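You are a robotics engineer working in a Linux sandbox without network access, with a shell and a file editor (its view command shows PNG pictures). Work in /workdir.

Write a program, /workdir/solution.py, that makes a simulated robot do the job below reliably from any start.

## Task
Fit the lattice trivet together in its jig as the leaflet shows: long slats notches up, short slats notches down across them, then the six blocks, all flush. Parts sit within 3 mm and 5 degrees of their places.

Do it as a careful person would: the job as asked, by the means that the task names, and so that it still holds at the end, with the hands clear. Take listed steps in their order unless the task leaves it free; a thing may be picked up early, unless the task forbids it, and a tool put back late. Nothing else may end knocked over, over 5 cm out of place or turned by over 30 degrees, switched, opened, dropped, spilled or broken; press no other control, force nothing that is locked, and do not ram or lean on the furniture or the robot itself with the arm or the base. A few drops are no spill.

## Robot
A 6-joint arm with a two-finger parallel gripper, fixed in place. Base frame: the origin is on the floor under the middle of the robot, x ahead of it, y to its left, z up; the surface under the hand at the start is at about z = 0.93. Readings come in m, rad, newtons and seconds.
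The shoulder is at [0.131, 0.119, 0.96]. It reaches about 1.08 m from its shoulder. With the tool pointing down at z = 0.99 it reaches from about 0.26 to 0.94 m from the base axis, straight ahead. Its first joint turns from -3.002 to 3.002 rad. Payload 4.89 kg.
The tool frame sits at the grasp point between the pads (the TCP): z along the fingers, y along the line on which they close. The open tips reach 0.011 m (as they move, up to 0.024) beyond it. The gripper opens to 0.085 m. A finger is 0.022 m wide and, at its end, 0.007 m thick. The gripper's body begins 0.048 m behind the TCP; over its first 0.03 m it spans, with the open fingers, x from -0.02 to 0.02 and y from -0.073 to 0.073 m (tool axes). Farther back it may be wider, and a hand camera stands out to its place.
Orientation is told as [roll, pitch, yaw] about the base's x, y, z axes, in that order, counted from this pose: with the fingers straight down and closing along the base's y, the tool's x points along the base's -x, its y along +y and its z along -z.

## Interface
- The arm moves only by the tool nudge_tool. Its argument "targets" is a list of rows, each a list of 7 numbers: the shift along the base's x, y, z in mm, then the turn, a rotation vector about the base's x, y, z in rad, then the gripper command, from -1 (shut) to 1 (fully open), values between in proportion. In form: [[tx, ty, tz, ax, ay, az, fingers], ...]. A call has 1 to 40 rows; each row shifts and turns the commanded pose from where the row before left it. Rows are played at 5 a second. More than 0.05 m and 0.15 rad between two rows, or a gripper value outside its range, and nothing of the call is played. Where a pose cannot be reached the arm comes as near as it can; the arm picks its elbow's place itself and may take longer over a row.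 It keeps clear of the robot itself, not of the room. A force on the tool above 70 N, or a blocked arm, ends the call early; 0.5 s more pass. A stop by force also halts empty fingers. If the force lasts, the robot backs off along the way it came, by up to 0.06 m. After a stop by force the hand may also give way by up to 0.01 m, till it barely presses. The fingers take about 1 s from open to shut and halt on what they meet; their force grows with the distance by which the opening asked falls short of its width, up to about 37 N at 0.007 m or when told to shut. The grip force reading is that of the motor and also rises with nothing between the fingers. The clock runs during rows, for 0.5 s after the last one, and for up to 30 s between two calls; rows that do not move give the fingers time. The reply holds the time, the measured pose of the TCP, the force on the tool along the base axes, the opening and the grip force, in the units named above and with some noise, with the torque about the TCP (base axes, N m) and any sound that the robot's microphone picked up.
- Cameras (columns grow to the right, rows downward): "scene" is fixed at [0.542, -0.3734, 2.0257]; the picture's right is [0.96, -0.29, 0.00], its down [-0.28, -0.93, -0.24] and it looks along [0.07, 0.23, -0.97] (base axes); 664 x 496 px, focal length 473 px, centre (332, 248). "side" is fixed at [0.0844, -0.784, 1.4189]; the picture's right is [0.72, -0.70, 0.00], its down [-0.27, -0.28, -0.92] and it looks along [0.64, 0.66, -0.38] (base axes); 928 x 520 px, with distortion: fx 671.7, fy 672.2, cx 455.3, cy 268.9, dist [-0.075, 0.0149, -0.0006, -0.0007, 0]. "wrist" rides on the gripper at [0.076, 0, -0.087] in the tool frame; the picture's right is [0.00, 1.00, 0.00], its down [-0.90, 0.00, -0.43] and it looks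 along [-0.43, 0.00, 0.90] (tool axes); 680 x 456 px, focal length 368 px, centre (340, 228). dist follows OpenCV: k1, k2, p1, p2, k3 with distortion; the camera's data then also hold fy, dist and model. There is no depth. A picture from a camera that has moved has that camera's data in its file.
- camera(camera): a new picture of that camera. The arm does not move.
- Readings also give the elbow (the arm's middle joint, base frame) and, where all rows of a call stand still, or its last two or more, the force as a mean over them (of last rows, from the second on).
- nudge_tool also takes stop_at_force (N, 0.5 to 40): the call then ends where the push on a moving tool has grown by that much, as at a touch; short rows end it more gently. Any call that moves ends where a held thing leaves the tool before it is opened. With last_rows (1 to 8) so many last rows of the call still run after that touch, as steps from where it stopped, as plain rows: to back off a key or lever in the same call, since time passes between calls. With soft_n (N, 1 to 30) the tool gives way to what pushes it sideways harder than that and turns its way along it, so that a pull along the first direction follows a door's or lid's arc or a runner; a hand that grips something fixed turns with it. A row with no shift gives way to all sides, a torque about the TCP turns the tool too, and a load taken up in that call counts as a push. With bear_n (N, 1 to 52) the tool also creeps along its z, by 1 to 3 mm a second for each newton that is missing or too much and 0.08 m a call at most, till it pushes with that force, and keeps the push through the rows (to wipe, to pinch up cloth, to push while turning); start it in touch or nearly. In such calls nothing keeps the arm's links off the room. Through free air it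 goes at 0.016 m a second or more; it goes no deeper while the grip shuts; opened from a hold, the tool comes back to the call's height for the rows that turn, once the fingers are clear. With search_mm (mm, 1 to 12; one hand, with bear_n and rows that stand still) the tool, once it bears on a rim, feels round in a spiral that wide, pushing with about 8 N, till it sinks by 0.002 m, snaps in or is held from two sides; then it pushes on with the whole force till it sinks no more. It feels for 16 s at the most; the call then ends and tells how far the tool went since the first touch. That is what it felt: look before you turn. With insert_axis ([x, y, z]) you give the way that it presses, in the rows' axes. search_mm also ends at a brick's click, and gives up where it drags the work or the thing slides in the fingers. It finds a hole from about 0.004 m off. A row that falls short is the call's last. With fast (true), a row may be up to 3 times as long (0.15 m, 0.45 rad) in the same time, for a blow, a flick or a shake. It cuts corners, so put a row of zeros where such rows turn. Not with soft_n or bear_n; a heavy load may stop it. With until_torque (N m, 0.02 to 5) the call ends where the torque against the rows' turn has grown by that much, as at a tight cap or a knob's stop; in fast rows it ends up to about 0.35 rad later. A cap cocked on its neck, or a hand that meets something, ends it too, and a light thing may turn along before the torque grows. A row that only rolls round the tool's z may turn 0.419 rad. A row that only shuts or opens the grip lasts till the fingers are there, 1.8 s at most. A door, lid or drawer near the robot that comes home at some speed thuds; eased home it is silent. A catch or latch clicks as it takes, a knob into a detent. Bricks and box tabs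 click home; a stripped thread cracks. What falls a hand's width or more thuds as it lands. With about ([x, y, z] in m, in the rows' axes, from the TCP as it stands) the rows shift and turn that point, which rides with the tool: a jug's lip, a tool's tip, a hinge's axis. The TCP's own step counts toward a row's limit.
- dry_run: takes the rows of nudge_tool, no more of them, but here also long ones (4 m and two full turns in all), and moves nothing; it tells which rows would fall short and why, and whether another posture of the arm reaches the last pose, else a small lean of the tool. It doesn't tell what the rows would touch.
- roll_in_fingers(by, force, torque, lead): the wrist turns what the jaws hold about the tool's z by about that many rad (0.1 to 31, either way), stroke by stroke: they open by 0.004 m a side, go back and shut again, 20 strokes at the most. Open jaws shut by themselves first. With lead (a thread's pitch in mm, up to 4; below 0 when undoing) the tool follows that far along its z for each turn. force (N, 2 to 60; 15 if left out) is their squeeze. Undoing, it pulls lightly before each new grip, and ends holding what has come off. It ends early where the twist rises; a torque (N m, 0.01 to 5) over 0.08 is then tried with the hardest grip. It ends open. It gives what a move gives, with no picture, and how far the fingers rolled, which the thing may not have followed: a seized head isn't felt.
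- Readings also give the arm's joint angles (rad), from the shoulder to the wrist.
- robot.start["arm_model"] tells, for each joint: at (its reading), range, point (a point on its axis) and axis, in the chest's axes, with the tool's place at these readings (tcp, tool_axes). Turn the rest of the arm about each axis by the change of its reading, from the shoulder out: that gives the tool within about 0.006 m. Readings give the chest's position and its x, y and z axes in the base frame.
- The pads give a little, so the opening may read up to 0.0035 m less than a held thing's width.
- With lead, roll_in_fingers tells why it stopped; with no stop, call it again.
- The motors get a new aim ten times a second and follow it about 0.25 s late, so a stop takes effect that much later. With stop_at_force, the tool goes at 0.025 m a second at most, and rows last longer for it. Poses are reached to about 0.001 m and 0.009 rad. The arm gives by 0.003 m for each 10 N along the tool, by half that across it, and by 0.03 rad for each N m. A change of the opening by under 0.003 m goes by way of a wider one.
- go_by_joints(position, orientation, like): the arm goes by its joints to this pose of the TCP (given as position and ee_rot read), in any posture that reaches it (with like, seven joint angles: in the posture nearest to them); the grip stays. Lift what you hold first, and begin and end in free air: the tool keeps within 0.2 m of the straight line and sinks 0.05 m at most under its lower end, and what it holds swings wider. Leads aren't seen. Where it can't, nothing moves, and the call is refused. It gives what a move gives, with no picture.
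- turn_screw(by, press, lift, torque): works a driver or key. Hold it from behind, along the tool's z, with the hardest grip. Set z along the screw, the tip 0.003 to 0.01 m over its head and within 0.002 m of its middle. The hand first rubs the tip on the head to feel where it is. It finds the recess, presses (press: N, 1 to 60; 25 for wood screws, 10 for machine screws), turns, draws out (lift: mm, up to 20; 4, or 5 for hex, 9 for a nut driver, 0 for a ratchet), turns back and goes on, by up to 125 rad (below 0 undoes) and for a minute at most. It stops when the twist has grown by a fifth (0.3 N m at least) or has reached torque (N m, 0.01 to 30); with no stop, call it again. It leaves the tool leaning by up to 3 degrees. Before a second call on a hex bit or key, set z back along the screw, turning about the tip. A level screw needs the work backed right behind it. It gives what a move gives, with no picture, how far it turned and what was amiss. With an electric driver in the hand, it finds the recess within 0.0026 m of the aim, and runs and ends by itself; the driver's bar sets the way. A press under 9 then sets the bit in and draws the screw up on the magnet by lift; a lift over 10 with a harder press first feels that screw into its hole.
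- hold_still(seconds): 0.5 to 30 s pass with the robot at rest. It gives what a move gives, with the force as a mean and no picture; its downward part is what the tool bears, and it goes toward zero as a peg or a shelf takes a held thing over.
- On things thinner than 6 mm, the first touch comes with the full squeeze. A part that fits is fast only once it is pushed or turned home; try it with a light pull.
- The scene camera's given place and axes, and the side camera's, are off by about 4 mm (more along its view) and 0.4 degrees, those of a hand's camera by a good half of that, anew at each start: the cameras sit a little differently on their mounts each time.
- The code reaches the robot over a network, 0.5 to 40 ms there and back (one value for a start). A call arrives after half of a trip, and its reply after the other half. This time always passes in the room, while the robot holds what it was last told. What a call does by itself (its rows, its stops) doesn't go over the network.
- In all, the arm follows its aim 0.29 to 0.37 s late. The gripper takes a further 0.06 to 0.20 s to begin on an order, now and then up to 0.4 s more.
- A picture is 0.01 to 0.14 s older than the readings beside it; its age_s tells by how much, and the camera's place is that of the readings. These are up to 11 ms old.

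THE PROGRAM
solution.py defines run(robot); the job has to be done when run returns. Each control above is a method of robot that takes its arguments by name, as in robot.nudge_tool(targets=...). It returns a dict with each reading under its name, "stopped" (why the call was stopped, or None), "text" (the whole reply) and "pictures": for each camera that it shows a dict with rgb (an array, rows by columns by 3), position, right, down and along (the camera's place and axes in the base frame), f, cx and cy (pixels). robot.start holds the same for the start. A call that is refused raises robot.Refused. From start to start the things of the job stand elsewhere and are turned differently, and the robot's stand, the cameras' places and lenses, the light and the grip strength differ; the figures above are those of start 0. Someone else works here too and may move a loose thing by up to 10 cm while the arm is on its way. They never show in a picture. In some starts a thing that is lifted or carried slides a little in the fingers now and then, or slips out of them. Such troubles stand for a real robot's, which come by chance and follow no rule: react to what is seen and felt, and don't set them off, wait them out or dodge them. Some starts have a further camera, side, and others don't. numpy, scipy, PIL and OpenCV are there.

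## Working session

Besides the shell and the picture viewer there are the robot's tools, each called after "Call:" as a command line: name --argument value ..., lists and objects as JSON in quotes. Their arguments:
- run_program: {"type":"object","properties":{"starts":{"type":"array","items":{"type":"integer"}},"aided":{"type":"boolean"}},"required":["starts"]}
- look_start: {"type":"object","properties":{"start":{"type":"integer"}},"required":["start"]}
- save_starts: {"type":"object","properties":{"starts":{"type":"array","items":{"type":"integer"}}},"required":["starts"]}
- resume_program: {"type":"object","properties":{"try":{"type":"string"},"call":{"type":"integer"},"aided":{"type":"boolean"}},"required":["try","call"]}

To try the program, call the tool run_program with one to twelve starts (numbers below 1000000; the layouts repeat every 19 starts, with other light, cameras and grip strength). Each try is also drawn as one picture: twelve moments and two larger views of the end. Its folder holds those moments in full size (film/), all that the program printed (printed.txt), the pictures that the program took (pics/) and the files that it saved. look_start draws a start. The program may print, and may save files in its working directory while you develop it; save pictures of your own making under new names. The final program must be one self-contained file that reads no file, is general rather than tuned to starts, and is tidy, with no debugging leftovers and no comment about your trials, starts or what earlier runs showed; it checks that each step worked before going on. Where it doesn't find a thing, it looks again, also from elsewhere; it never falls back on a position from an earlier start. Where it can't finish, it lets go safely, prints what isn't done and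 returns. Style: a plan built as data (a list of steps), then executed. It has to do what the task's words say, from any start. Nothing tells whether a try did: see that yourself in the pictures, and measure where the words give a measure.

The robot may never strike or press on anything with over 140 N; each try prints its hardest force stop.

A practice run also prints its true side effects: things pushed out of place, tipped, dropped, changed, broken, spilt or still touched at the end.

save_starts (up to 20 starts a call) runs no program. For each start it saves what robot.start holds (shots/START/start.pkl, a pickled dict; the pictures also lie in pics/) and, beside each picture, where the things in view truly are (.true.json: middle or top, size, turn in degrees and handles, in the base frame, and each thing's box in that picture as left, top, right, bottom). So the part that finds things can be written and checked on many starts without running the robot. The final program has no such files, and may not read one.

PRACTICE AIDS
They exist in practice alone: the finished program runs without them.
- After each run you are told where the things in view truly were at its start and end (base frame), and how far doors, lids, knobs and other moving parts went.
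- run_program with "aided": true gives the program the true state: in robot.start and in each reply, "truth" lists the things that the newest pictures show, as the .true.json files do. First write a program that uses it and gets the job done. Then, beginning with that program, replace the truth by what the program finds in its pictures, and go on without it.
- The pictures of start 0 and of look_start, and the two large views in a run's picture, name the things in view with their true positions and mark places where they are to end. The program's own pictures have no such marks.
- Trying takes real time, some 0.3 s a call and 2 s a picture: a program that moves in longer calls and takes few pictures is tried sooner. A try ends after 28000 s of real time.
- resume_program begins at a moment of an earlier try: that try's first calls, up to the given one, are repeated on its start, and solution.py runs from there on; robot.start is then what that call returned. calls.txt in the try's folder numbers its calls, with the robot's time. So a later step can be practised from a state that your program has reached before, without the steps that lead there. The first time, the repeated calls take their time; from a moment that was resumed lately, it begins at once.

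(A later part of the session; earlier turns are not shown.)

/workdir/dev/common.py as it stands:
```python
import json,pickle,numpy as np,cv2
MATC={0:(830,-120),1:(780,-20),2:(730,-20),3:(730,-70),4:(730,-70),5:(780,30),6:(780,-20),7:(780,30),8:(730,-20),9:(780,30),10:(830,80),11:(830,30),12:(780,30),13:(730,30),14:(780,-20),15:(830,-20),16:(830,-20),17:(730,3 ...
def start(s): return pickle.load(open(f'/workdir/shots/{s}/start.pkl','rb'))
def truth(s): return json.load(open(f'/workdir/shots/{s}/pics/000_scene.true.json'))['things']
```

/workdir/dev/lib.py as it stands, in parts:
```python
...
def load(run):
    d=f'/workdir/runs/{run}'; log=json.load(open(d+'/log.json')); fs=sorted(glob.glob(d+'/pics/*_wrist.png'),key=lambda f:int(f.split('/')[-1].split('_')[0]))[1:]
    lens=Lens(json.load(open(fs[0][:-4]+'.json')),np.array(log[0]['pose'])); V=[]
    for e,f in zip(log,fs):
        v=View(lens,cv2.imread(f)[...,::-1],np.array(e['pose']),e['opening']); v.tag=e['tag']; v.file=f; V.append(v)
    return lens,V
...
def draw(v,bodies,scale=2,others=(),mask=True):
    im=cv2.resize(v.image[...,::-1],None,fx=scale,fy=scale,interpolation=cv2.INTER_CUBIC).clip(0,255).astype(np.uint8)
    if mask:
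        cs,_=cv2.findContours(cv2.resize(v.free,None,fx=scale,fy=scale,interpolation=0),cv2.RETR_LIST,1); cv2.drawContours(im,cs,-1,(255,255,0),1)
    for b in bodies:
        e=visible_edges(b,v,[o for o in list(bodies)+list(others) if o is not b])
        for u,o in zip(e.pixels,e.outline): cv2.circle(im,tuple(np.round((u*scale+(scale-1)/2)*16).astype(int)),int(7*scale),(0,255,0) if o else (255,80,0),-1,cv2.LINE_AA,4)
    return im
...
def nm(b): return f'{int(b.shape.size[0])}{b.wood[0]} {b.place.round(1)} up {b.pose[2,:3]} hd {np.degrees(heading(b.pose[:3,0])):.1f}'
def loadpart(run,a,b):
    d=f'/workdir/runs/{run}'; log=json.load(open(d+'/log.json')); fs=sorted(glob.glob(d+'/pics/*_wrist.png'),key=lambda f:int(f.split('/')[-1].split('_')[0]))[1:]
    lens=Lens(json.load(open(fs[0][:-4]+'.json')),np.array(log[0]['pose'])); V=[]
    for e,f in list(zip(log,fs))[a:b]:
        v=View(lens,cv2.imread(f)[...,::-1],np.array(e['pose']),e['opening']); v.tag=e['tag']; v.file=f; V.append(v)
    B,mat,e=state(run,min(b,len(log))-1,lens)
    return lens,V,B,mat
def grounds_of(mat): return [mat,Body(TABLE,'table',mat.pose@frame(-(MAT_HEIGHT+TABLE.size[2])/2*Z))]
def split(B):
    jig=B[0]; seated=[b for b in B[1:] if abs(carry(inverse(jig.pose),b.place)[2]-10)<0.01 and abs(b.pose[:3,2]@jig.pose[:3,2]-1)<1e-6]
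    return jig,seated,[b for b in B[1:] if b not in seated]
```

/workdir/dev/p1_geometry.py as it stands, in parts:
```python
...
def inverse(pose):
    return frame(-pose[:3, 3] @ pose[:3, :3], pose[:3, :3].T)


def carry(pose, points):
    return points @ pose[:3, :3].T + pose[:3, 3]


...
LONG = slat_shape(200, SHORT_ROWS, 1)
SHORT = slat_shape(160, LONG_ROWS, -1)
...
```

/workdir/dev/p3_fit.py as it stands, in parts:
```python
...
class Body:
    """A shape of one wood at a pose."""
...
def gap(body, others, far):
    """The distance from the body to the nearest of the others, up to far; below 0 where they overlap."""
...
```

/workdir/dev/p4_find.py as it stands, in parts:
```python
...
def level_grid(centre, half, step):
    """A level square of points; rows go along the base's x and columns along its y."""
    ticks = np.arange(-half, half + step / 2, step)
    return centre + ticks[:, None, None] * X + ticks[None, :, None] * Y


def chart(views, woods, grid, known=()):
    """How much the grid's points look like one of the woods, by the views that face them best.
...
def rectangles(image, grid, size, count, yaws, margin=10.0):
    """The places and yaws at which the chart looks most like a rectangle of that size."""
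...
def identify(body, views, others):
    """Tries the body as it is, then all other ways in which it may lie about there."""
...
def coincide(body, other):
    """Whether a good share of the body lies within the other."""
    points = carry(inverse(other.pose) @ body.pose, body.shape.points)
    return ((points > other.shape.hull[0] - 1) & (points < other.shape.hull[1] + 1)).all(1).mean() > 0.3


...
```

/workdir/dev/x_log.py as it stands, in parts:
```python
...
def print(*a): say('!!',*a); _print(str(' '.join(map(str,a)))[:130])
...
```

View /workdir/view/a.png

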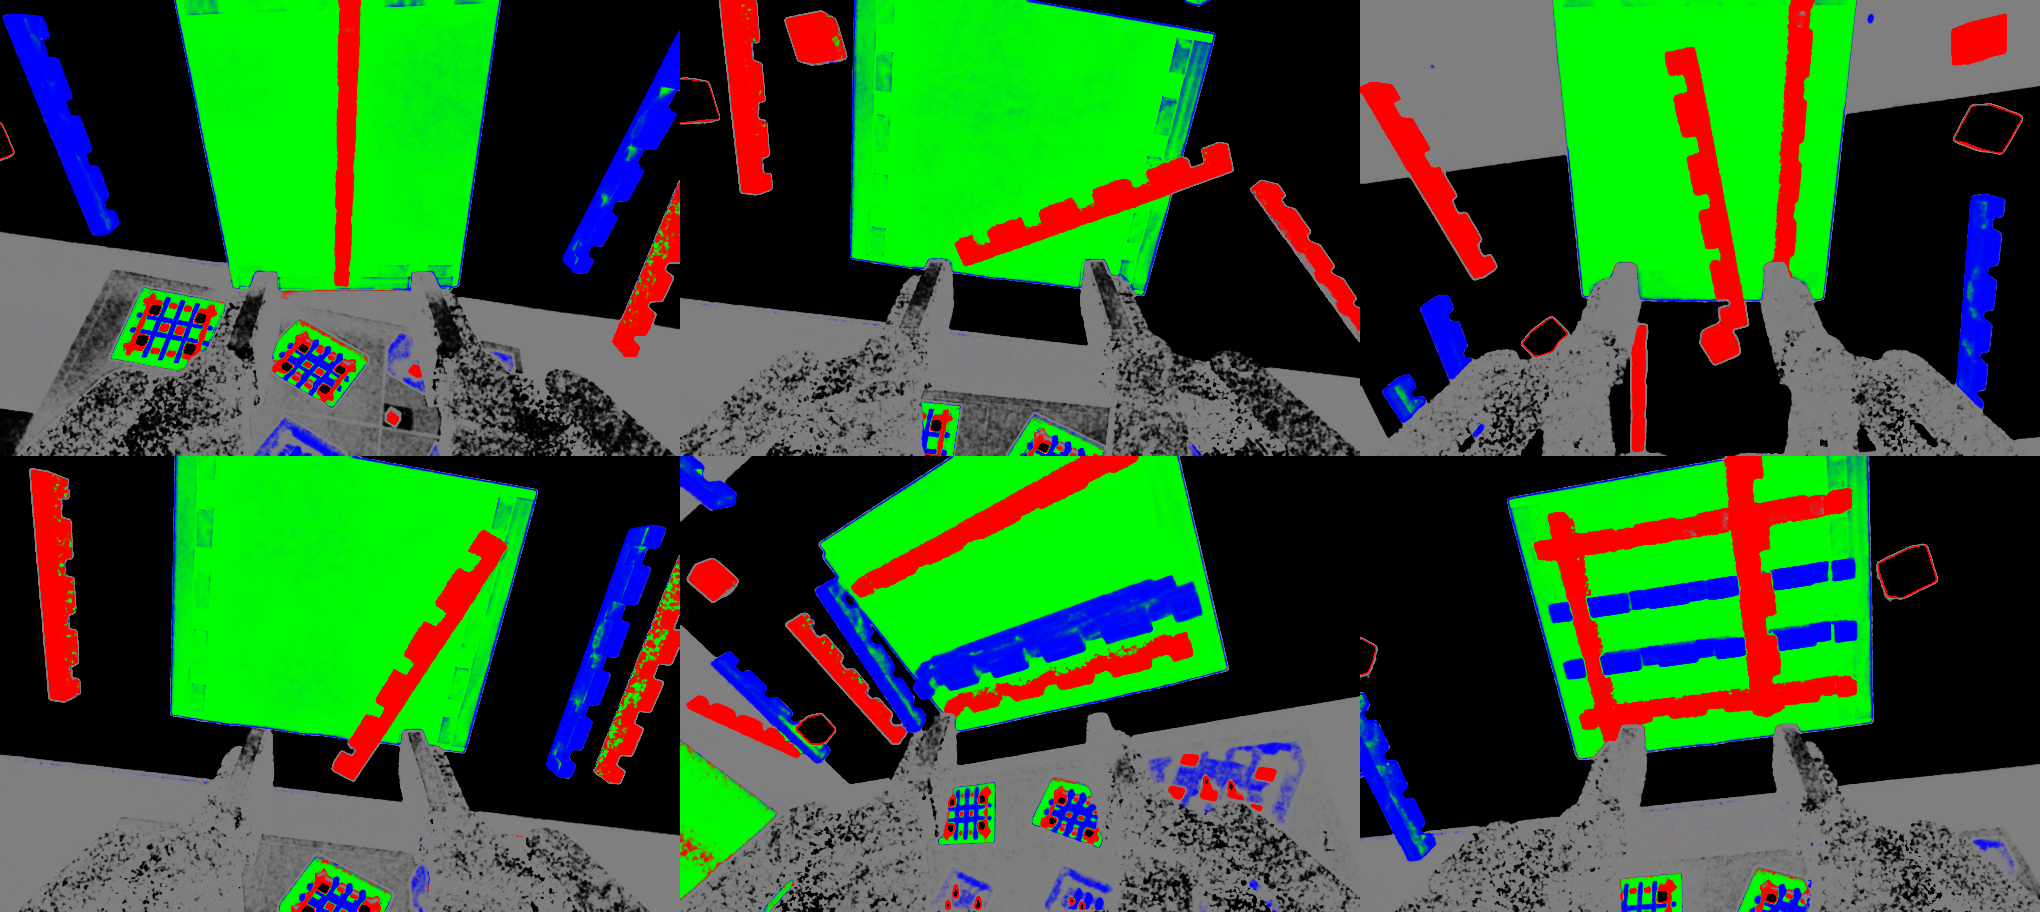

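```bash
cd /workdir && cat > dev/t_v.py <<'E'
import sys; sys.path.insert(0,'dev')
from lib import *
for run,i,shape,wood in (('013_start0',38,LONG,'walnut'),('013_start12',38,LONG,'walnut'),('013_start3',66,LONG,'walnut'),('013_start4',38,LONG,'walnut'),('013_start8',506,LONG,'maple'),('013_start17',656,SHORT,'walnut')):
    n=len(json.load(open(f'runs/{run}/log.json'))); i=min(i,n)
    lens,V,B,mat=loadpart(run,i-18,i); jig,seated,loose=split(B); known=[jig]+seated
    print(run,len(seated))
    for z in (12,30):
        grid=level_grid(jig.place+z*Z,260,3.0)
        image=chart(V,[wood],grid,known)
        for pose in rectangles(image,grid,shape.size[:2],4,np.radians(np.arange(0,180,4))):
            if abs(carry(inverse(jig.pose),pose[:3,3])[:2]).max()>140: continue
            t=time.time(); m,b=identify(Body(shape,wood,pose),V,known+grounds_of(mat))
            print('  ',z,pose[:3,3].round(),round(m,2),nm(b),'gap',round(gap(b,known,4),1),[coincide(b,o) for o in known],round(time.time()-t,1))
E
python3 dev/t_v.py
```

```text
013_start0 0
   12 [ 868. -119.  977.] 0.78 200w [ 865.7 -119.1  982.6] up [ 0.   -0.01  1.  ] hd 7.1 gap -0.1 [np.True_] 0.3
   12 [ 979. -104.  977.] 0.32 200w [ 972.1 -105.7  983.6] up [ 0.02  0.   -1.  ] hd 7.1 gap 0.6 [np.False_] 0.8
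   12 [ 757. -128.  977.] 0.19 200w [ 759.8 -131.8  982.2] up [0.01 0.01 1.  ] hd 6.8 gap -0.5 [np.False_] 0.8
   30 [ 865. -119.  995.] 0.78 200w [ 865.7 -119.1  982.6] up [ 0.   -0.01  1.  ] hd 7.1 gap -0.1 [np.True_] 0.3
   30 [ 976. -104.  995.] 0.32 200w [ 972.2 -105.7  982.1] up [ 0.  0. -1.] hd 7.1 gap -0.6 [np.False_] 0.8
   30 [ 970. -122.  995.] 0.12 200w [ 980.2 -120.6  981.6] up [ 0.12 -0.04 -0.99] hd 169.7 gap -1.5 [np.False_] 0.8
013_start12 0
   12 [811.  85. 977.] 0.76 200w [808.3  82.9 976.7] up [ 0.06 -1.    0.  ] hd 119.8 gap 0.4 [np.True_] 0.4
   12 [871.  -8. 977.] 0.18 200w [868.  -20.9 970.2] up [ 0.05 -1.   -0.01] hd 120.0 gap -2.2 [np.True_] 0.9
   30 [805.  82. 995.] 0.77 200w [808.4  82.9 976.2] up [ 0.06 -1.   -0.01] hd 119.9 gap -0.0 [np.True_] 0.4
013_start3 1
   12 [605. -67. 977.] 0.75 200w [607.8 -70.5 976.2] up [0.05 1.   0.04] hd 3.7 gap -0.2 [np.True_, np.False_] 0.4
   30 [602. -70. 995.] 0.75 200w [607.8 -70.5 976.2] up [0.05 1.   0.03] hd 3.7 gap -0.2 [np.True_, np.False_] 0.4
   30 [713. -70. 995.] 0.14 200w [727.4 -62.8 982. ] up [-0.05 -1.    0.04] hd -176.3 gap -0.3 [np.False_, np.False_] 0.8
013_start4 0
   12 [764. -12. 977.] 0.74 200w [761.1 -13.9 975.1] up [ 0.04 -0.99 -0.12] hd 159.8 gap 0.1 [np.True_] 0.4
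   12 [662.  33. 977.] 0.16 200w [648.4  27.3 980.2] up [ 0.04 -0.99 -0.11] hd 159.8 gap 0.9 [np.False_] 0.8
   30 [755. -15. 995.] 0.74 200w [761.1 -13.9 975.1] up [ 0.04 -0.99 -0.12] hd 159.8 gap 0.1 [np.True_] 0.3
013_start8 2
   12 [750. -14. 976.] 0.35 200m [750.6  -8.6 990.6] up [-0.06  0.31  0.95] hd 89.7 gap 1.8 [np.False_, np.False_, np.False_] 0.9
   12 [ 759. -125.  976.] 0.15 200m [ 752.4 -124.4  983.4] up [0.21 0.97 0.14] hd 92.6 gap 2.2 [np.False_, np.False_, np.False_] 0.9
   30 [750. -11. 994.] 0.31 200m [750.   -8.1 994.2] up [-0.    0.3   0.95] hd 90.2 gap 4.0 [np.False_, np.False_, np.False_] 0.9
   30 [ 744. -122.  994.] 0.15 200m [ 752.4 -124.6  983.2] up [ 0.21 -0.96 -0.17] hd 92.6 gap 1.7 [np.False_, np.False_, np.False_] 0.9
   30 [ 762. -122.  994.] 0.16 200m [ 752.6 -124.9  982.2] up [0.2  0.97 0.14] hd 92.5 gap 1.5 [np.False_, np.False_, np.False_] 0.9
013_start17 5
   12 [698.  67. 977.] 0.09 160w [691.3  66.9 986.3] up [ 0.   -1.    0.08] hd -0.2 gap -0.7 [np.False_, np.False_, np.False_, np.False_, np.False_, np.False_] 1.0
   12 [788.  67. 977.] 0.1 160w [785.3  66.7 986.5] up [ 0.    0.52 -0.85] hd 179.6 gap -1.4 [np.False_, np.False_, np.False_, np.False_, np.False_, np.False_] 1.0
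   12 [698.  49. 977.] 0.06 160w [695.9  57.9 966.8] up [ 0.31  0.94 -0.15] hd 8.7 gap -11.9 [np.True_, np.False_, np.False_, np.False_, np.False_, np.False_] 1.0
   12 [698.  85. 977.] 0.06 160w [691.   74.3 974.1] up [-0.33  0.13  0.93] hd 171.4 gap -11.8 [np.True_, np.False_, np.False_, np.False_, np.False_, np.False_] 0.9
   30 [719.  64. 995.] 0.21 160w [718.   67.1 986.5] up [ 0.    0.99 -0.13] hd -0.1 gap -4.1 [np.False_, np.False_, np.False_, np.False_, np.False_, np.False_] 0.9
   30 [758.  82. 995.] 0.07 160w [757.7  67.1 986.7] up [ 0.    0.99 -0.15] hd -0.1 gap -4.2 [np.False_, np.False_, np.False_, np.False_, np.False_, np.False_] 0.9
   30 [695.  82. 995.] 0.05 160w [690.   80.3 994. ] up [-0.01  0.01 -1.  ] hd 166.6 gap -1.5 [np.False_, np.False_, np.False_, np.False_, np.False_, np.False_] 0.9
```

```bash
cd /workdir && cat > dev/t_v.py <<'E'
import sys; sys.path.insert(0,'dev')
from lib import *
ims=[]
for run,i,shape,wood in (('013_start8',506,LONG,'maple'),('013_start17',656,SHORT,'walnut')):
    n=len(json.load(open(f'runs/{run}/log.json'))); i=min(i,n)
    lens,V,B,mat=loadpart(run,i-18,i); jig,seated,loose=split(B); known=[jig]+seated
    print(nm(jig),[nm(s) for s in seated])
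    row=[]
    for z in (12,30):
        grid=level_grid(jig.place+z*Z,180,3.0)
        image=chart(V,[wood],grid,known)
        row.append(cv2.cvtColor(cv2.resize((image*255).astype(np.uint8),(456,456),interpolation=0),8))
    row+=[draw(V[k],[],1,mask=False)[:,60:620] for k in (-6,-2)]
    ims.append(np.hstack(row))
cv2.imwrite('view/a.png',np.vstack(ims))
E
python3 dev/t_v.py; cut -c1-200 runs/013_start8/dev.txt | sed -n '18,60p'
```

```text
236j [730.7 -18.2 964.4] up [-0.  0.  1.] hd 90.2 ['200w [790.7 -18.  974.3] up [-0.  0.  1.] hd 90.2', '200w [670.7 -18.4 974.4] up [-0.  0.  1.] hd 90.2']
236j [730.1  30.2 965.1] up [-0.  0.  1.] hd 90.0 ['200w [790.1  30.2 975.1] up [-0.  0.  1.] hd 90.0', '200w [670.1  30.2 975.1] up [-0.  0.  1.] hd 90.0', '200m [750.1  30.2 975.1] up [-0.  0.  1.] hd 90.0', '200m [710.1  30.2 975.1] up [-0.  0.  1.] hd 90.0', '160w [730.  -49.8 975.1] up [0. 0. 1.] hd 180.0']
  feel 4.0 ok [ 0.02 -0.44  9.99  0.04] -> [-0.15 -0.1   0.63 -0.08  0.23 -0.02]
  felt 0.2
== walnut long slat at (0, 60) t 266 pic 44
 seen 200w [518.6 186.8 946.3] up [ 0.08 -0.03  1.  ] moved [ 0.   0.2 -0.1]
 take [500 175 966] yaw 35 lean [ 1 -5] w 12.0 30.0 grip [-20.   0.  21.]
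 DROP over [ 65. 103.  72.]
!! walnut long slat at (0, 60): dropped on purpose
survey 64 jig 236j [730.  -19.8 964.5] up [-0. -0.  1.] 90.03 loose 14 seated 1 mount [-2.    1.14 -3.62 -0.01 -0.15  0.13] on jig []
== walnut long slat at (0, 60) t 352 pic 64
 seen 200w [572.8  27.1 946.2] up [-0. -1.  0.] moved [ 0.6  0.6 -0.2]
 take [563   2 970] yaw 22 lean [ 17 -42] w 27.0 33.0 grip [-20. -24.  18.]
  held 66 0.71 [-0.17  0.   -0.03  0.47] 27.2
  touch 2.5 [533 261 959] yaw 0 lean [ 0 44] [-0.1, -0.3, 0.8] stopped in row 10: the force on the tool changed by as much 
 set down 200w [509.8 279.9 939.1] up [0. 0. 1.] [562 261 989] yaw 0 lean [ 0 44]
== walnut long slat at (0, 60) t 417 pic 67
 seen 200w [511.  280.  940.1] up [-0.   -0.03  1.  ] moved [1.2 0.1 1. ]
 take [510 260 962] yaw 90 lean [ 0 -2] w 12.0 30.0 grip [-20.   0.  21.]
!! walnut long slat at (0, 60): the arm was stopped on its way: stopped in row 22: the held thing left the tool; the commanded pose is now the measured one
survey 87 jig 236j [730.  -19.8 964.5] up [-0. -0.  1.] 90.03 loose 14 seated 1 mount [-2.    1.14 -3.62 -0.01 -0.15  0.13] on jig []
== walnut long slat at (0, 60) t 503 pic 87
 seen 200w [607.4 134.5 949.8] up [0. 0. 1.] moved [-0.1  0.   0.1]
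 take [587 134 971] yaw 2 lean [0 0] w 12.0 30.0 grip [-20.   0.  21.]
  held 89 0.78 [ 0.32  0.09 -0.54 -0.96] 11.9
  feel 4.0 STOP [-0.53  0.06  9.32  0.08] -> [-0.71 -0.04  4.24 -0.19  0.64  0.08] [0.6, 0.3, 1.0] [0.15, -0.01, 0.0]
  feel 8.0 STOP [-0.71 -0.04  4.24  0.08] -> [-0.66 -0.02  3.9  -0.13  0.76  0.08] [0.0, 0.0, 1.7] [0.01, -0.01, 0.03]
  RETRY
  held 90 0.77 [0.02 0.02 0.05 0.77] 11.9
  feel 4.0 ok [ 0.25 -0.    9.86  0.06] -> [ 0.05  0.5   0.77 -0.12 -0.19  0.06]
  felt 0.2
== maple long slat at (0, -20) t 605 pic 93
 seen 200m [739.6 190.  950.6] up [0. 0. 1.] moved [-0.5 -0.3  0.8]
 take [720 190 972] yaw 0 lean [0 0] w 12.0 30.0 grip [-20.   0.  21.]
 DROP over [118. -20.  69.]
!! maple long slat at (0, -20): dropped on purpose
survey 113 jig 236j [730.  -19.8 964.5] up [-0. -0.  1.] 90.03 loose 13 seated 2 mount [-2.    1.14 -3.62 -0.01 -0.15  0.13] on jig ['200m [742.   97.1 978.3] up [-0.3  -0.92  0.25]']
== maple long slat at (0, -20) t 688 pic 113
 seen 200m [741.9  97.7 978.6] up [-0.3  -0.92  0.25] moved [-0.1  0.5  0.2]
 take [713 106 999] yaw 57 lean [ 14 -31] w 27.0 33.0 grip [ 20. -24.  18.]
  held 115 0.61 [-0.31  0.13  0.6  -0.19] 27.3
  touch 2.5 [656 188 970] yaw -135 lean [ 32 -32] [0.0, 0.2, 0.9] stopped in row 9: the force on the tool changed by as much a
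 set down 200m [659.8 219.9 950.1] up [0. 0. 1.] [ 635  167 1000] yaw -135 lean [ 32 -32]
== maple long slat at (0, -20) t 748 pic 116
 seen 200m [717.1 327.  950.2] up [-0. -0.  1.] moved [ 0.3  0.7 -1. ]
```

View /workdir/view/a.png

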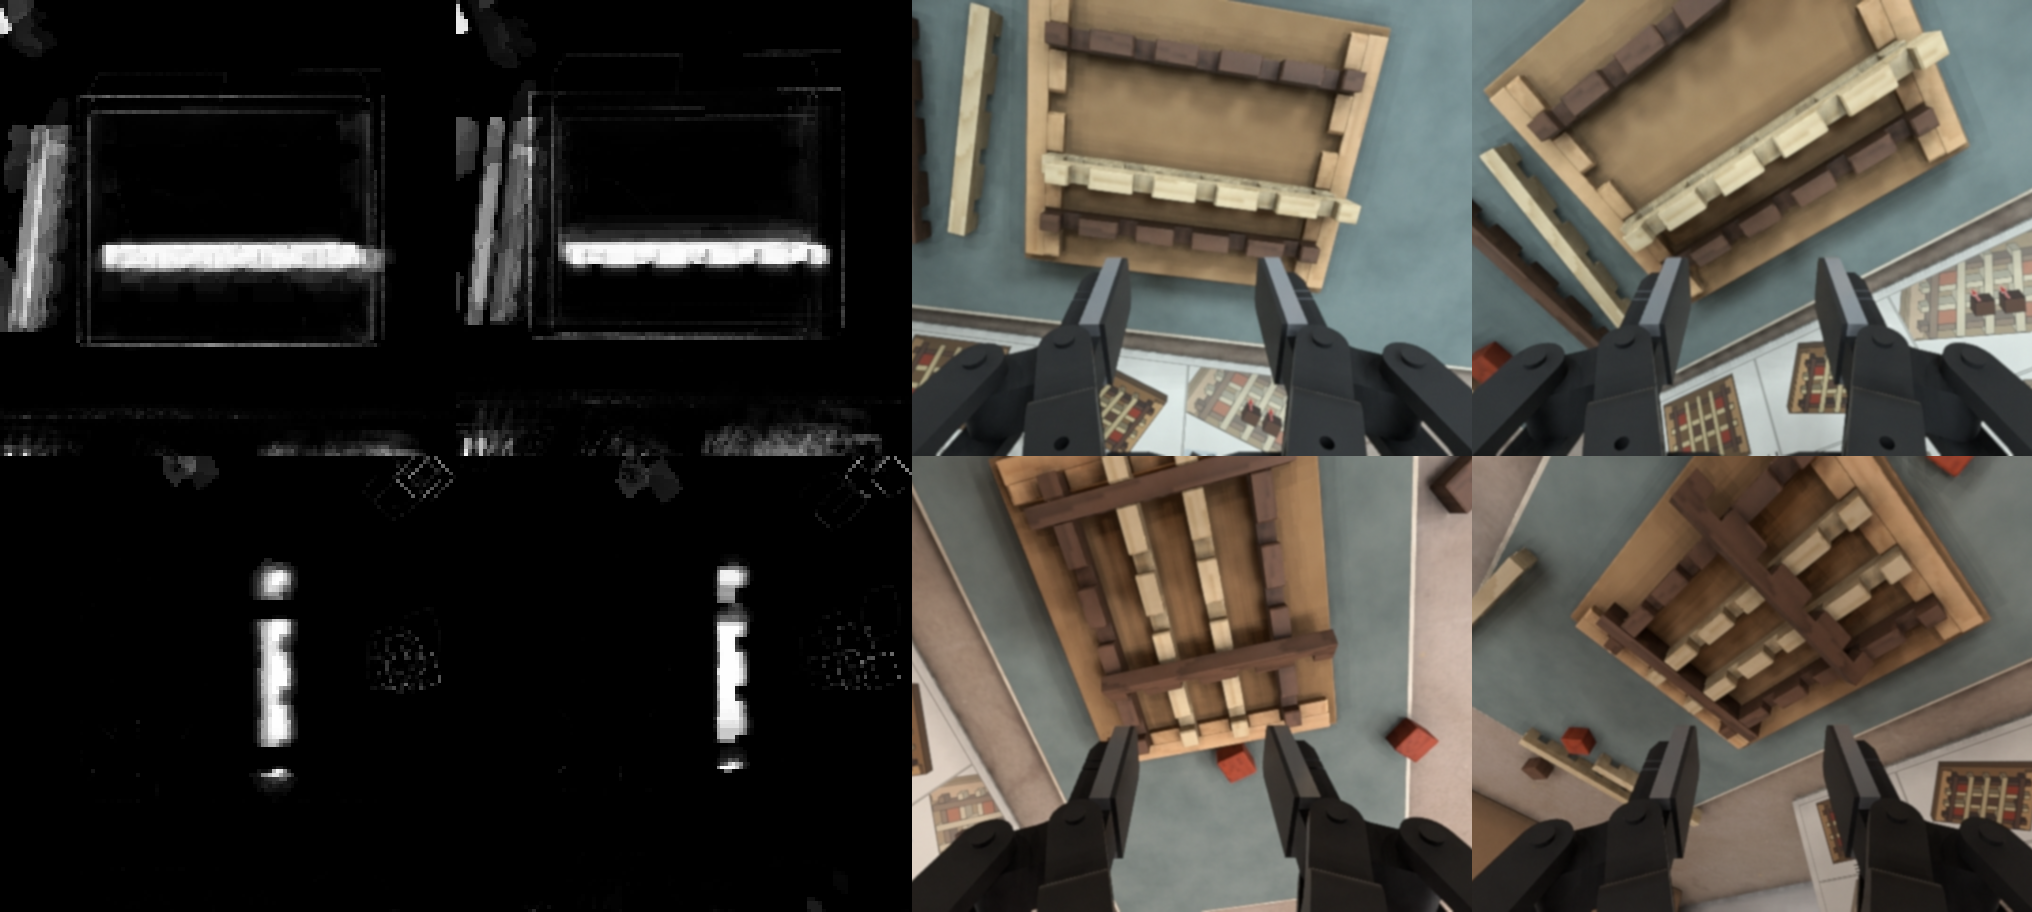

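```bash
cd /workdir && cut -c1-210 runs/013_start8/dev.txt | sed -n '60,130p'; grep -n -i "force\|stop" runs/013_start8/calls.txt | grep -v "changed by as much" | head -5; head -5 runs/013_start8/calls.txt
```

```text
 seen 200m [717.1 327.  950.2] up [-0. -0.  1.] moved [ 0.3  0.7 -1. ]
 take [697 331 972] yaw -11 lean [0 0] w 12.0 30.0 grip [20.  0. 21.]
  held 118 0.72 [ 0.04 -0.02  0.12 -0.97] 11.8
  feel 4.0 STOP [ 0.52 -0.4   9.28  0.17] -> [ 0.57 -0.18  4.84 -0.15 -0.52  0.11] [-0.6, -0.2, -0.9] [0.01, 0.03, -0.02]
  feel 8.0 STOP [ 0.57 -0.18  4.84  0.11] -> [ 0.51 -0.2   3.7  -0.09 -0.35  0.22] [0.1, 0.3, 0.9] [0.01, -0.02, -0.02]
  felt 6.9
  touch 20.0 [ 751   40 1016] yaw -90 lean [0 0] [0.1, -1.0, 1.5] stopped in row 11: the force on the tool changed by as much 
  felt 7.2
!! maple long slat at (0, -20): the part is not flush in its seat
survey 139 jig 236j [730.  -19.8 964.5] up [-0. -0.  1.] 90.03 loose 12 seated 2 mount [-2.    1.14 -3.62 -0.01 -0.15  0.13] on jig []
== maple long slat at (0, -20) t 905 pic 139
  felt 7.1
  touch 20.0 [ 751   40 1016] yaw -90 lean [0 0] [0.9, -1.2, 1.8] stopped in row 12: the force on the tool changed by as much 
  felt 7.1
 seen 200m [659.  219.4 950.3] up [-0. -0.  1.] moved [-0.3 -0.4  0.2]
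 take [645 234 972] yaw -45 lean [0 0] w 12.0 30.0 grip [20.  0. 21.]
  held 143 0.7 [ 0.16  0.01 -0.32 -0.78] 12.3
  feel 4.0 STOP [-0.05 -0.48  8.95  0.19] -> [0.06 0.35 4.24 0.41 0.2  0.25] [0.2, 0.1, -0.5] [-0.01, 0.01, 0.02]
  feel 8.0 ok [0.06 0.35 4.24 0.25] -> [0.06 0.4  4.14 0.52 0.2  0.25]
  felt 20.3
  touch 20.0 [ 754  -80 1029] yaw -90 lean [ 0 -1] [-1.6, 1.0, 7.3] stopped in row 8: the force on the tool passed its limit at 
  touch 20.0 [ 752   40 1029] yaw -90 lean [ 0 -1] [-1.8, -0.8, 5.6] stopped in row 7: the force on the tool passed its limit at 
  felt 20.3
!! maple long slat at (0, -20): the part is not flush in its seat
 JIG MOVE [ 1.14  0.28 -0.07 -0.01  0.02  0.05]
survey 164 jig 236j [731.1 -19.5 964.4] up [-0.  0.  1.] 90.08 loose 11 seated 2 mount [-2.    1.14 -3.62 -0.01 -0.15  0.13] on jig []
== maple long slat at (0, -20) t 1156 pic 164
  felt 20.5
  touch 20.0 [ 753  -80 1029] yaw -90 lean [0 0] [-1.5, 1.9, 5.3] stopped in row 7: the force on the tool passed its limit at 
  touch 20.0 [ 752   40 1029] yaw -90 lean [ 0 -1] [-2.1, 0.3, 7.5] stopped in row 7: the force on the tool passed its limit at 
  felt 20.3
!! maple long slat at (0, -20): the part is no longer where it was seen
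survey 186 jig 236j [731.1 -19.5 964.4] up [-0.  0.  1.] 90.08 loose 11 seated 2 mount [-2.    1.14 -3.62 -0.01 -0.15  0.13] on jig []
== maple long slat at (0, -20) t 1322 pic 186
  felt 20.3
  touch 20.0 [ 753  -80 1029] yaw -90 lean [ 0 -1] [-0.9, 1.3, 6.5] stopped in row 7: the force on the tool passed its limit at 
  touch 20.0 [ 753   40 1029] yaw -90 lean [ 0 -1] [-2.0, -0.1, 7.2] stopped in row 6: the force on the tool passed its limit at 
  felt 20.4
!! maple long slat at (0, -20): the part was not found
 JIG MOVE [-0.86  0.66  0.24  0.01  0.01 -0.01]
survey 206 jig 236j [730.3 -18.9 964.6] up [0. 0. 1.] 90.06 loose 12 seated 2 mount [-2.    1.14 -3.62 -0.01 -0.15  0.13] on jig ['200m [751.9 -10.6 995.1] up [-0. -0.  1.]']
== maple long slat at (0, -20) t 1473 pic 206
  felt 20.0
  touch 20.0 [ 752  -80 1029] yaw -90 lean [ 0 -1] [-2.0, -1.5, 6.9] stopped in row 7: the force on the tool passed its limit at 
  touch 20.0 [ 752   40 1029] yaw -90 lean [ 0 -1] [-0.7, -1.8, 4.3] stopped in row 7: the force on the tool passed its limit at 
  felt 20.1
!! maple long slat at (0, -20): the part is no longer where it was seen
 JIG MOVE [ 0.37  0.63 -0.24 -0.03  0.02  0.13]
survey 228 jig 236j [730.7 -18.2 964.4] up [-0.  0.  1.] 90.19 loose 11 seated 2 mount [-2.    1.14 -3.62 -0.01 -0.15  0.13] on jig []
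== maple long slat at (0, -20) t 1630 pic 228
  felt 20.4
  touch 20.0 [ 752  -79 1028] yaw -90 lean [ 0 -1] [-1.7, 1.5, 6.7] stopped in row 6: the force on the tool passed its limit at 
  touch 20.0 [ 752   41 1029] yaw -90 lean [0 0] [-1.5, -2.6, 7.1] stopped in row 7: the force on the tool passed its limit at 
  felt 20.1
!! maple long slat at (0, -20): the part was not found
survey 248 jig 236j [730.7 -18.2 964.4] up [-0.  0.  1.] 90.19 loose 11 seated 2 mount [-2.    1.14 -3.62 -0.01 -0.15  0.13] on jig []
== maple long slat at (0, -20) t 1780 pic 248
 JIG MOVE [-0.18  0.43  0.05  0.   -0.01  0.15]
  felt 20.3
  touch 20.0 [ 753  -78 1029] yaw -90 lean [ 0 -1] [-0.1, -0.5, 6.7] stopped in row 7: the force on the tool passed its limit at 
  touch 20.0 [ 754   42 1029] yaw -90 lean [ 0 -1] [0.4, -1.8, 6.0] stopped in row 7: the force on the tool passed its limit at 
  felt 20.2
!! maple long slat at (0, -20): the part was not found
!! Not done: maple long slat at (0, -20); maple long slat at (0, 20); walnut short slat at (-80, 0); walnut short slat at (80, 0); maple short slat at (-40, 0); maple short slat at (40, 0); maple short slat at 
real 2189 pics 250
1 1.3 s nudge_tool
2 4.4 s nudge_tool
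3 4.4 s camera
4 7.1 s nudge_tool
5 7.1 s camera
```

```bash
cd /workdir && cat > dev/t_stat.py <<'E'
import glob,re,sys
for f in sorted(sum([glob.glob(f'/workdir/runs/{r}_*/dev.txt') for r in sys.argv[1:]],[])):
    cur=None; buf=[]; n=0; out=[]
    def flush():
        if any('STOP' in l or 'RETRY' in l for l in buf): out.append(cur+'\n'+'\n'.join('    '+l[:120] for l in buf))
    for l in open(f):
        l=l.rstrip()
        if l.startswith('=='): flush(); cur=l; buf=[]; n+=1
        elif l.startswith(('  feel','  felt','  RETRY','!!')): buf.append(l)
    flush(); print('#####',f.split('/')[-2],n); print('\n'.join(out))
E
python3 dev/t_stat.py 010 011 012 | cut -c1-135 | head -150; grep -h "left the tool\|fingers are empty" runs/01[0-3]_*/dev.txt | cut -c1-130
```

```text
##### 010_start14 20
== maple long slat at (0, 20) t 591 pic 79
      feel 4.0 STOP [ 0.13  0.57 10.22  0.05] -> [-0.29  0.51  5.5   0.2  -0.33 -0.07] [-1.2, 0.2, 0.1] [-0.01, -0.02, 0.05]
      feel 8.0 ok [-0.29  0.51  5.5  -0.07] -> [-0.31  0.42  1.38 -0.03 -0.27 -0.07]
      felt -0.2
== walnut short slat at (80, 0) t 748 pic 89
      feel 4.0 ok [-0.38 -0.11 21.67 -0.03] -> [-0.28 -0.21 13.37 -0.09 -0.16 -0.03]
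      feel 4.0 STOP [-0.3  -0.34 12.17 -0.04] -> [ 0.56  0.56  8.37  0.32  0.47 -0.04] [0.0, 1.0, 0.1] [0.0, -0.01, 0.0]
      feel 8.0 ok [ 0.56  0.56  8.37 -0.04] -> [ 0.71  0.56  2.17  0.32  0.36 -0.04]
      felt -0.3
== maple short slat at (0, 0) t 973 pic 104
      feel 4.0 ok [ 0.27  0.35 23.24  0.03] -> [-0.03  1.15 13.14 -0.25 -0.35  0.03]
      feel 4.0 STOP [ 0.19  0.33 12.83  0.03] -> [ 0.34  0.88  8.23  0.04 -0.07  0.03] [-0.3, 0.5, 0.3] [-0.02, 0.07, 0.0]
      feel 8.0 ok [0.34 0.88 8.23 0.03] -> [-0.11  0.43  1.23 -0.08  0.05  0.03]
      felt -0.2
== padauk block at (60, 40) t 1295 pic 127
      feel 4.0 STOP [ 0.2  -0.25 22.8   0.08] -> [ 0.1   1.05 17.2  -0.12 -0.07  0.08] [1.2, 0.0, 0.5] [0.01, -0.03, 0.0]
      feel 8.0 ok [ 0.1   1.05 17.2   0.08] -> [-0.33  0.82  8.   -0.18 -0.01  0.08]
      felt -0.1
##### 010_start18 22
== walnut long slat at (0, 60) t 229 pic 43
      feel 4.0 STOP [-0.43 -0.12  9.35  0.1 ] -> [-0.33 -0.84  5.95 -0.13  0.09 -0.01] [1.5, -1.5, 0.6] [-0.02, -0.03, -0.03
      feel 8.0 ok [-0.33 -0.84  5.95 -0.01] -> [-0.43 -0.04  0.15 -0.01  0.09 -0.13]
      felt 0.3
== maple long slat at (0, 20) t 466 pic 73
      feel 4.0 STOP [-0.51 -0.17 10.1   0.11] -> [-0.45  0.22  4.84  0.05  0.28  0.11] [0.3, -1.3, -0.7] [-0.02, 0.01, -0.03
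      feel 8.0 ok [-0.45  0.22  4.84  0.11] -> [ 0.41  0.38  1.58 -0.17  0.11 -0.  ]
      felt 0.3
== walnut short slat at (-80, 0) t 557 pic 78
      feel 4.0 ok [-0.58 -0.14 22.68 -0.39] -> [-0.08  0.56 12.58  0.16 -0.35 -0.39]
      feel 4.0 STOP [ 0.31 -0.09 12.49  0.12] -> [-0.24 -0.69  7.99  0.27  0.23  0.12] [-0.5, 0.2, -0.7] [-0.01, 0.03, -0.01
      feel 8.0 ok [-0.24 -0.69  7.99  0.12] -> [ 0.21 -0.99  0.79  0.27  0.34  0.01]
      felt 0.1
== maple short slat at (-40, 0) t 887 pic 97
      feel 4.0 ok [ 0.65  0.19 23.3   0.18] -> [ 0.45 -1.31 12.4  -0.04 -0.07  0.18]
      feel 4.0 STOP [-0.15 -0.51 12.3   0.12] -> [-1.    0.02  8.49  0.02 -0.42  0.24] [-0.5, 0.9, 1.1] [0.0, -0.02, 0.01]
      feel 8.0 ok [-1.    0.02  8.49  0.24] -> [ 0.62 -0.31  0.6  -0.04 -0.02  0.12]
      felt 0.2
== padauk block at (60, -40) t 1492 pic 172
      feel 4.0 STOP [-0.83 -0.38 22.96  0.24] -> [-0.73  0.32 16.76  0.23 -0.12  0.24] [0.8, -0.3, -0.7] [0.02, -0.01, -0.01
      feel 8.0 ok [-0.73  0.32 16.76  0.24] -> [ 0.32  0.78 10.45  0.11 -0.23  0.25]
      felt 0.1
##### 010_start2 23
== walnut long slat at (0, -60) t 56 pic 18
      feel 4.0 STOP [-0.06 -0.53  9.99  0.04] -> [-1.57 -0.26  5.7   0.18  0.12  0.15] [0.6, 0.1, 0.5] [-0.01, 0.01, 0.02]
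      feel 8.0 STOP [-1.57 -0.26  5.7   0.15] -> [-1.24 -0.06  5.59  0.01 -0.17  0.1 ] [1.1, -0.9, 0.1] [-0.01, -0.06, 0.01]
      RETRY
      feel 4.0 STOP [-0.08 -0.29  9.86  0.08] -> [-1.15  0.59  5.76 -0.11  0.12 -0.09] [0.8, -0.4, -0.5] [-0.03, 0.01, -0.05
      feel 8.0 ok [-1.15  0.59  5.76 -0.09] -> [ 0.11  0.09  2.2   0.12 -0.57  0.03]
      felt 0.4
== maple long slat at (0, 20) t 316 pic 34
      feel 4.0 STOP [ 0.06 -0.34  9.56  0.03] -> [-0.2  -0.48  4.41 -0.09  0.38  0.03] [-0.3, 0.4, -0.3] [0.01, -0.02, -0.04
      feel 8.0 ok [-0.2  -0.48  4.41  0.03] -> [-0.13 -0.27  0.46 -0.09 -0.3   0.03]
      felt 0.4
== walnut short slat at (-80, 0) t 399 pic 39
      feel 4.0 ok [-0.24  0.02 22.46 -0.2 ] -> [ 0.05 -0.29 12.96  0.01 -0.08 -0.2 ]
      feel 4.0 STOP [-0.41  0.77 12.66  0.09] -> [-0.57  0.32  8.66  0.01  0.21  0.09] [0.2, 0.8, 0.3] [0.05, 0.01, -0.02]
      feel 8.0 STOP [-0.57  0.32  8.66  0.09] -> [-0.57  0.24  8.46 -0.16  0.21  0.09] [0.7, 1.1, 0.5] [0.01, 0.01, -0.01]
      RETRY
      feel 4.0 ok [ 0.35 -0.02 23.3   0.15] -> [ 0.38  0.78 10.5   0.23  0.15  0.15]
      feel 4.0 STOP [-0.35  0.01 11.9   0.15] -> [-0.56 -0.19  6.7   0.23  0.15  0.15] [-0.5, 0.1, 0.3] [-0.03, 0.02, -0.01]
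      feel 8.0 ok [-0.56 -0.19  6.7   0.15] -> [-0.35  0.01  1.5   0.23  0.15  0.15]
      felt 0.5
== walnut short slat at (80, 0) t 504 pic 47
      feel 4.0 ok [-0.34 -0.34 22.16 -0.11] -> [ 1.27 -0.1  13.36 -0.25  0.21 -0.11]
      feel 4.0 STOP [-0.16  0.11 12.37 -0.16] -> [-0.47 -0.28  7.57  0.1  -0.19 -0.16] [0.0, 0.0, 0.2] [-0.02, 0.02, 0.03]
      feel 8.0 ok [-0.47 -0.28  7.57 -0.16] -> [-1.08 -0.56  0.37  0.1  -0.19 -0.05]
    !! walnut short slat at (80, 0): the jig is no longer where it was seen
== maple short slat at (0, 0) t 1236 pic 155
      feel 4.0 ok [-0.65  0.38 22.28 -0.09] -> [-0.97 -0.21 12.38  0.1  -0.19 -0.09]
      feel 4.0 STOP [ 0.51  0.57 13.18 -0.2 ] -> [ 0.79 -0.05  7.48  0.16 -0.07 -0.09] [-0.6, 0.7, 0.4] [0.04, 0.01, 0.0]
      feel 8.0 ok [ 0.79 -0.05  7.48 -0.09] -> [ 0.85 -1.15 -0.02  0.16 -0.07 -0.2 ]
      felt 0.5
== padauk block at (-60, 40) t 1396 pic 165
      feel 4.0 STOP [-0.56 -0.77 22.65 -0.03] -> [ 0.02 -1.29 18.35  0.17 -0.27  0.08] [1.1, 0.6, 0.9] [-0.02, 0.01, 0.03]
      feel 8.0 ok [ 0.02 -1.29 18.35  0.08] -> [ 1.07 -0.53 10.75  0.17 -0.33 -0.03]
      felt 0.4
== walnut block at (-20, 0) t 1678 pic 200
      feel 4.0 STOP [ 0.05 -0.01 22.97  0.08] -> [ 0.16  0.34 18.67 -0.11  0.17  0.09] [-0.4, -0.3, 0.5] [-0.02, -0.05, 0.02
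      feel 8.0 ok [ 0.16  0.34 18.67  0.09] -> [-0.14  0.4  10.27  0.    0.17  0.08]
      felt 0.4
##### 011_start1 17
== maple long slat at (0, -20) t 215 pic 28
      feel 4.0 STOP [ 0.23 -0.03 10.19  0.2 ] -> [-0.34 -0.03  3.13  0.06 -0.04  0.2 ] [0.2, -0.2, -0.4] [0.01, -0.03, 0.0]
      feel 8.0 ok [-0.34 -0.03  3.13  0.2 ] -> [-0.15  0.13  0.59  0.06  0.07  0.2 ]
      felt 0.2
== walnut short slat at (80, 0) t 438 pic 43
      feel 4.0 ok [-0.06  0.18 22.46 -0.24] -> [-0.71  0.58 12.36 -0.27 -0.27 -0.24]
      feel 4.0 STOP [ 0.09 -0.28 12.36  0.05] -> [ 1.05 -0.63  0.96  0.14 -0.15  0.05] [-0.5, 1.4, 0.0] [0.04, 0.01, -0.02]
      feel 8.0 ok [ 1.05 -0.63  0.96  0.05] -> [ 1.04 -0.51  0.16  0.19 -0.1   0.06]
      felt 0.2
== maple short slat at (0, 0) t 789 pic 78
      feel 4.0 ok [ 0.21 -0.1  22.68 -0.02] -> [ 0.28 -0.31 12.18 -0.19  0.04 -0.02]
      feel 4.0 STOP [-0.52 -0.23 12.67 -0.01] -> [-0.68 -0.    7.97  0.21  0.21 -0.01] [1.1, 0.4, 0.4] [0.0, 0.01, -0.05]
      feel 8.0 ok [-0.68 -0.    7.97 -0.01] -> [ 0.19  0.63  0.67  0.32  0.04 -0.01]
      felt 0.2
== padauk block at (-60, -40) t 864 pic 83
      feel 4.0 STOP [ 0.32 -0.24 21.7  -0.19] -> [-0.09 -0.28 17.9  -0.17 -0.   -0.19] [-0.1, -0.3, -0.1] [-0.04, -0.04, 0.0
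      feel 8.0 ok [-0.09 -0.28 17.9  -0.19] -> [ 0.82 -0.31 11.5  -0.17 -0.   -0.19]
      felt 0.3
##### 011_start10 16
== walnut long slat at (0, 60) t 150 pic 23
      feel 4.0 STOP [-0.38  0.36  9.38  0.08] -> [-0.38  0.26  5.98  0.14  0.09  0.08] [-0.5, -0.7, 0.2] [0.0, 0.04, -0.02]
      feel 8.0 STOP [-0.38  0.26  5.98  0.08] -> [-0.48  0.51  5.23  0.31  0.32 -0.03] [-0.5, 0.2, 0.5] [0.01, -0.01, -0.02]
      RETRY
      feel 4.0 ok [-0.    0.34 10.43 -0.12] -> [ 0.02 -0.03  0.09  0.27 -0.14 -0.12]
      felt -0.3
== maple long slat at (0, -20) t 227 pic 29
      feel 4.0 STOP [ 0.05 -0.62 10.06  0.19] -> [ 0.16 -0.04  4.86 -0.02 -0.3   0.07] [-1.3, 0.2, -1.3] [0.02, -0.01, -0.06
      feel 8.0 ok [ 0.16 -0.04  4.86  0.07] -> [ 0.31  0.1   0.6   0.1  -0.19  0.08]
      felt -0.3
== walnut short slat at (-80, 0) t 378 pic 39
      feel 4.0 ok [-0.24  0.1  22.12  0.09] -> [-0.24  0.1  11.72 -0.01 -0.17  0.09]
      feel 4.0 STOP [ 0.04  0.15 12.54  0.1 ] -> [-0.16  0.15  8.94 -0.12  0.35  0.1 ] [0.0, -0.3, 0.8] [-0.01, -0.02, 0.02]
      feel 8.0 STOP [-0.16  0.15  8.94  0.1 ] -> [-0.36  0.15  7.94 -0.12  0.35  0.1 ] [0.1, 0.0, -0.3] [0.0, 0.01, 0.01]
      RETRY
      feel 4.0 ok [ 0.43 -0.26 21.5  -0.21] -> [ 0.63 -0.26 14.2  -0.26 -0.26 -0.21]
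      feel 4.0 ok [ 0.34 -0.14 13.6  -0.29] -> [ 0.64  0.06  0.1   0.25 -0.03 -0.29]
      felt -0.6
== maple short slat at (-40, 0) t 555 pic 50
      feel 4.0 ok [-0.33  0.38 22.66 -0.24] -> [-0.23  0.38 12.06  0.1   0.12 -0.24]
      feel 4.0 STOP [-0.23  0.39 12.06  0.22] -> [-1.01 -0.26  8.76 -0.02  0.29  0.22] [-0.1, 0.2, 0.1] [0.04, 0.01, 0.0]
      feel 8.0 ok [-1.01 -0.26  8.76  0.22] -> [-0.51  0.39  0.66  0.1   0.29  0.1 ]
      felt -0.3
##### 011_start11 19
== walnut long slat at (0, -60) t 54 pic 18
      feel 4.0 STOP [-0.21 -1.27  9.85  0.07] -> [-0.24 -0.01  4.45  5.62 -0.08 -0.1 ] [0.3, 0.1, 0.1] [0.02, 0.01, 0.01]
      feel 8.0 ok [-0.24 -0.01  4.45 -0.1 ] -> [-0.55 -0.49  0.06  5.62 -0.36 -0.09]
      felt 0.7
== maple long slat at (0, 20) t 296 pic 33
      feel 4.0 STOP [-0.41  0.03 10.51 -0.13] -> [-0.77 -0.1   7.05  0.11 -0.07 -0.13] [-0.3, -1.0, 1.0] [0.09, -0.02, -0.01
      feel 8.0 ok [-0.77 -0.1   7.05 -0.13] -> [-0.29  0.03  4.45  0.11  0.51  0.04]
      RETRY
      feel 4.0 STOP [ 0.15  0.16  9.77 -0.16] -> [-0.45 -0.2   1.39 -0.02 -0.17 -0.04] [1.2, 0.7, 0.4] [0.04, -0.04, 0.04]
      feel 8.0 ok [-0.45 -0.2   1.39 -0.04] -> [ 0.14 -0.41  0.49  0.04 -0.17 -0.04]
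      felt -0.2
== walnut short slat at (80, 0) t 611 pic 53
      feel 4.0 STOP [ 0.1   0.06 23.22 -0.01] -> [-0.45 -0.82 18.12  0.24 -0.13 -0.01] [-0.3, -0.4, -0.1] [0.01, 0.02, 0.02]
      feel 8.0 ok [-0.45 -0.82 18.12 -0.01] -> [-0.82 -0.3  12.72  0.24 -0.13 -0.01]
      feel 4.0 STOP [ 0.48  0.19 12.22  0.1 ] -> [ 0.48 -0.31  8.32  0.12 -0.13  0.1 ] [0.1, -0.8, -0.2] [0.01, -0.02, -0.02
      feel 8.0 ok [ 0.48 -0.31  8.32  0.1 ] -> [ 0.48 -0.32 -0.47  0.12  0.1   0.1 ]
      felt 0.9
== maple short slat at (-40, 0) t 698 pic 58
      feel 4.0 ok [ 0.11 -0.34 22.8  -0.27] -> [ 0.62  0.33 12.61 -0.31  0.08 -0.38]
      feel 4.0 STOP [-0.22 -0.43 12.71  0.13] -> [ 0.57  0.44  8.7  -0.31 -0.04  0.13] [-1.3, 0.7, 0.8] [0.03, -0.01, 0.01]
      feel 8.0 ok [0.57 0.44 8.7  0.13] -> [-0.02 -0.43 -0.1  -0.31 -0.15  0.13]
      felt 0.7
== maple short slat at (40, 0) t 777 pic 63
      feel 4.0 ok [ 0.47 -0.14 22.04  0.11] -> [ 0.27 -0.14 11.94 -0.01 -0.03  0.11]
      feel 4.0 STOP [-0.3   0.39 11.74  0.11] -> [ 0.11  0.57  7.44 -0.01 -0.03  0.11] [0.6, -0.8, 0.5] [0.01, 0.04, 0.03]
!! padauk block at (-60, -40): the arm was stopped on its way: stopped in row 9: the held thing left the tool; the commanded pose 
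!! padauk block at (60, 40): the arm was stopped on its way: stopped in row 8: the held thing left the tool; the commanded pose is
!! walnut short slat at (80, 0): the arm was stopped on its way: stopped in row 7: the held thing left the tool; the commanded pos
!! walnut long slat at (0, 60): the arm was stopped on its way: stopped in row 8: the held thing left the tool; the commanded pose
!! maple long slat at (0, -20): the arm was stopped on its way: stopped in row 1: the held thing left the tool; the commanded pose
!! walnut long slat at (0, 60): the arm was stopped on its way: stopped in row 22: the held thing left the tool; the commanded pos
```

```bash
cd /workdir && cat > dev/t_stat2.py <<'E'
import glob,re,sys,collections
import numpy as np
R=collections.defaultdict(list)
for f in sorted(sum([glob.glob(f'/workdir/runs/{r}_*/dev.txt') for r in sys.argv[1:]],[])):
    cur=None; last=None; retry=0
    for l in open(f):
        l=l.rstrip()
        if l.startswith('=='): cur=l; last=None; retry=0
        elif l.startswith('  feel'): last=l
        elif l.startswith('  RETRY'): last=None; retry+=1
        elif l.startswith('  felt') and last:
            v=np.array(re.findall(r'-> \[([^\]]*)\]',last)[0].split(),float); k=cur.split()[2]
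            R[k].append((v[2],abs(v[3:5]).max(),'STOP' in last,float(l.split()[1]),retry,f.split('/')[-2])); last=None
for k,r in R.items():
    z=np.array([x[0] for x in r]); print(k,len(r),'z',np.percentile(z,[0,50,90,100]).round(1),'retries',collections.Counter(x[4] for x in r))
    for x in r:
        if x[1]>1.5 or x[2] or (k!='block' and x[0]>2.3) or x[3]>1.2: print('   ',x)
E
python3 dev/t_stat2.py 010 011 012 013
```

```text
long 76 z [-0.7  0.6  1.2  4.1] retries Counter({0: 66, 1: 9, 3: 1})
    (np.float64(0.57), np.float64(1.68), False, 0.4, 0, '010_start18')
    (np.float64(0.06), np.float64(5.62), False, 0.7, 0, '011_start11')
    (np.float64(3.7), np.float64(0.35), True, 6.9, 0, '013_start8')
    (np.float64(4.14), np.float64(0.52), False, 20.3, 0, '013_start8')
short 75 z [-0.9  0.3  1.1  2.2] retries Counter({0: 73, 1: 2})
    (np.float64(0.52), np.float64(0.16), False, 1.7, 0, '012_start22')
block 84 z [ 5.8 10.2 11.8 13.4] retries Counter({0: 81, 1: 3})
    (np.float64(10.45), np.float64(3.41), False, 0.3, 0, '011_start11')
    (np.float64(9.82), np.float64(3.01), False, 0.2, 0, '011_start11')
```

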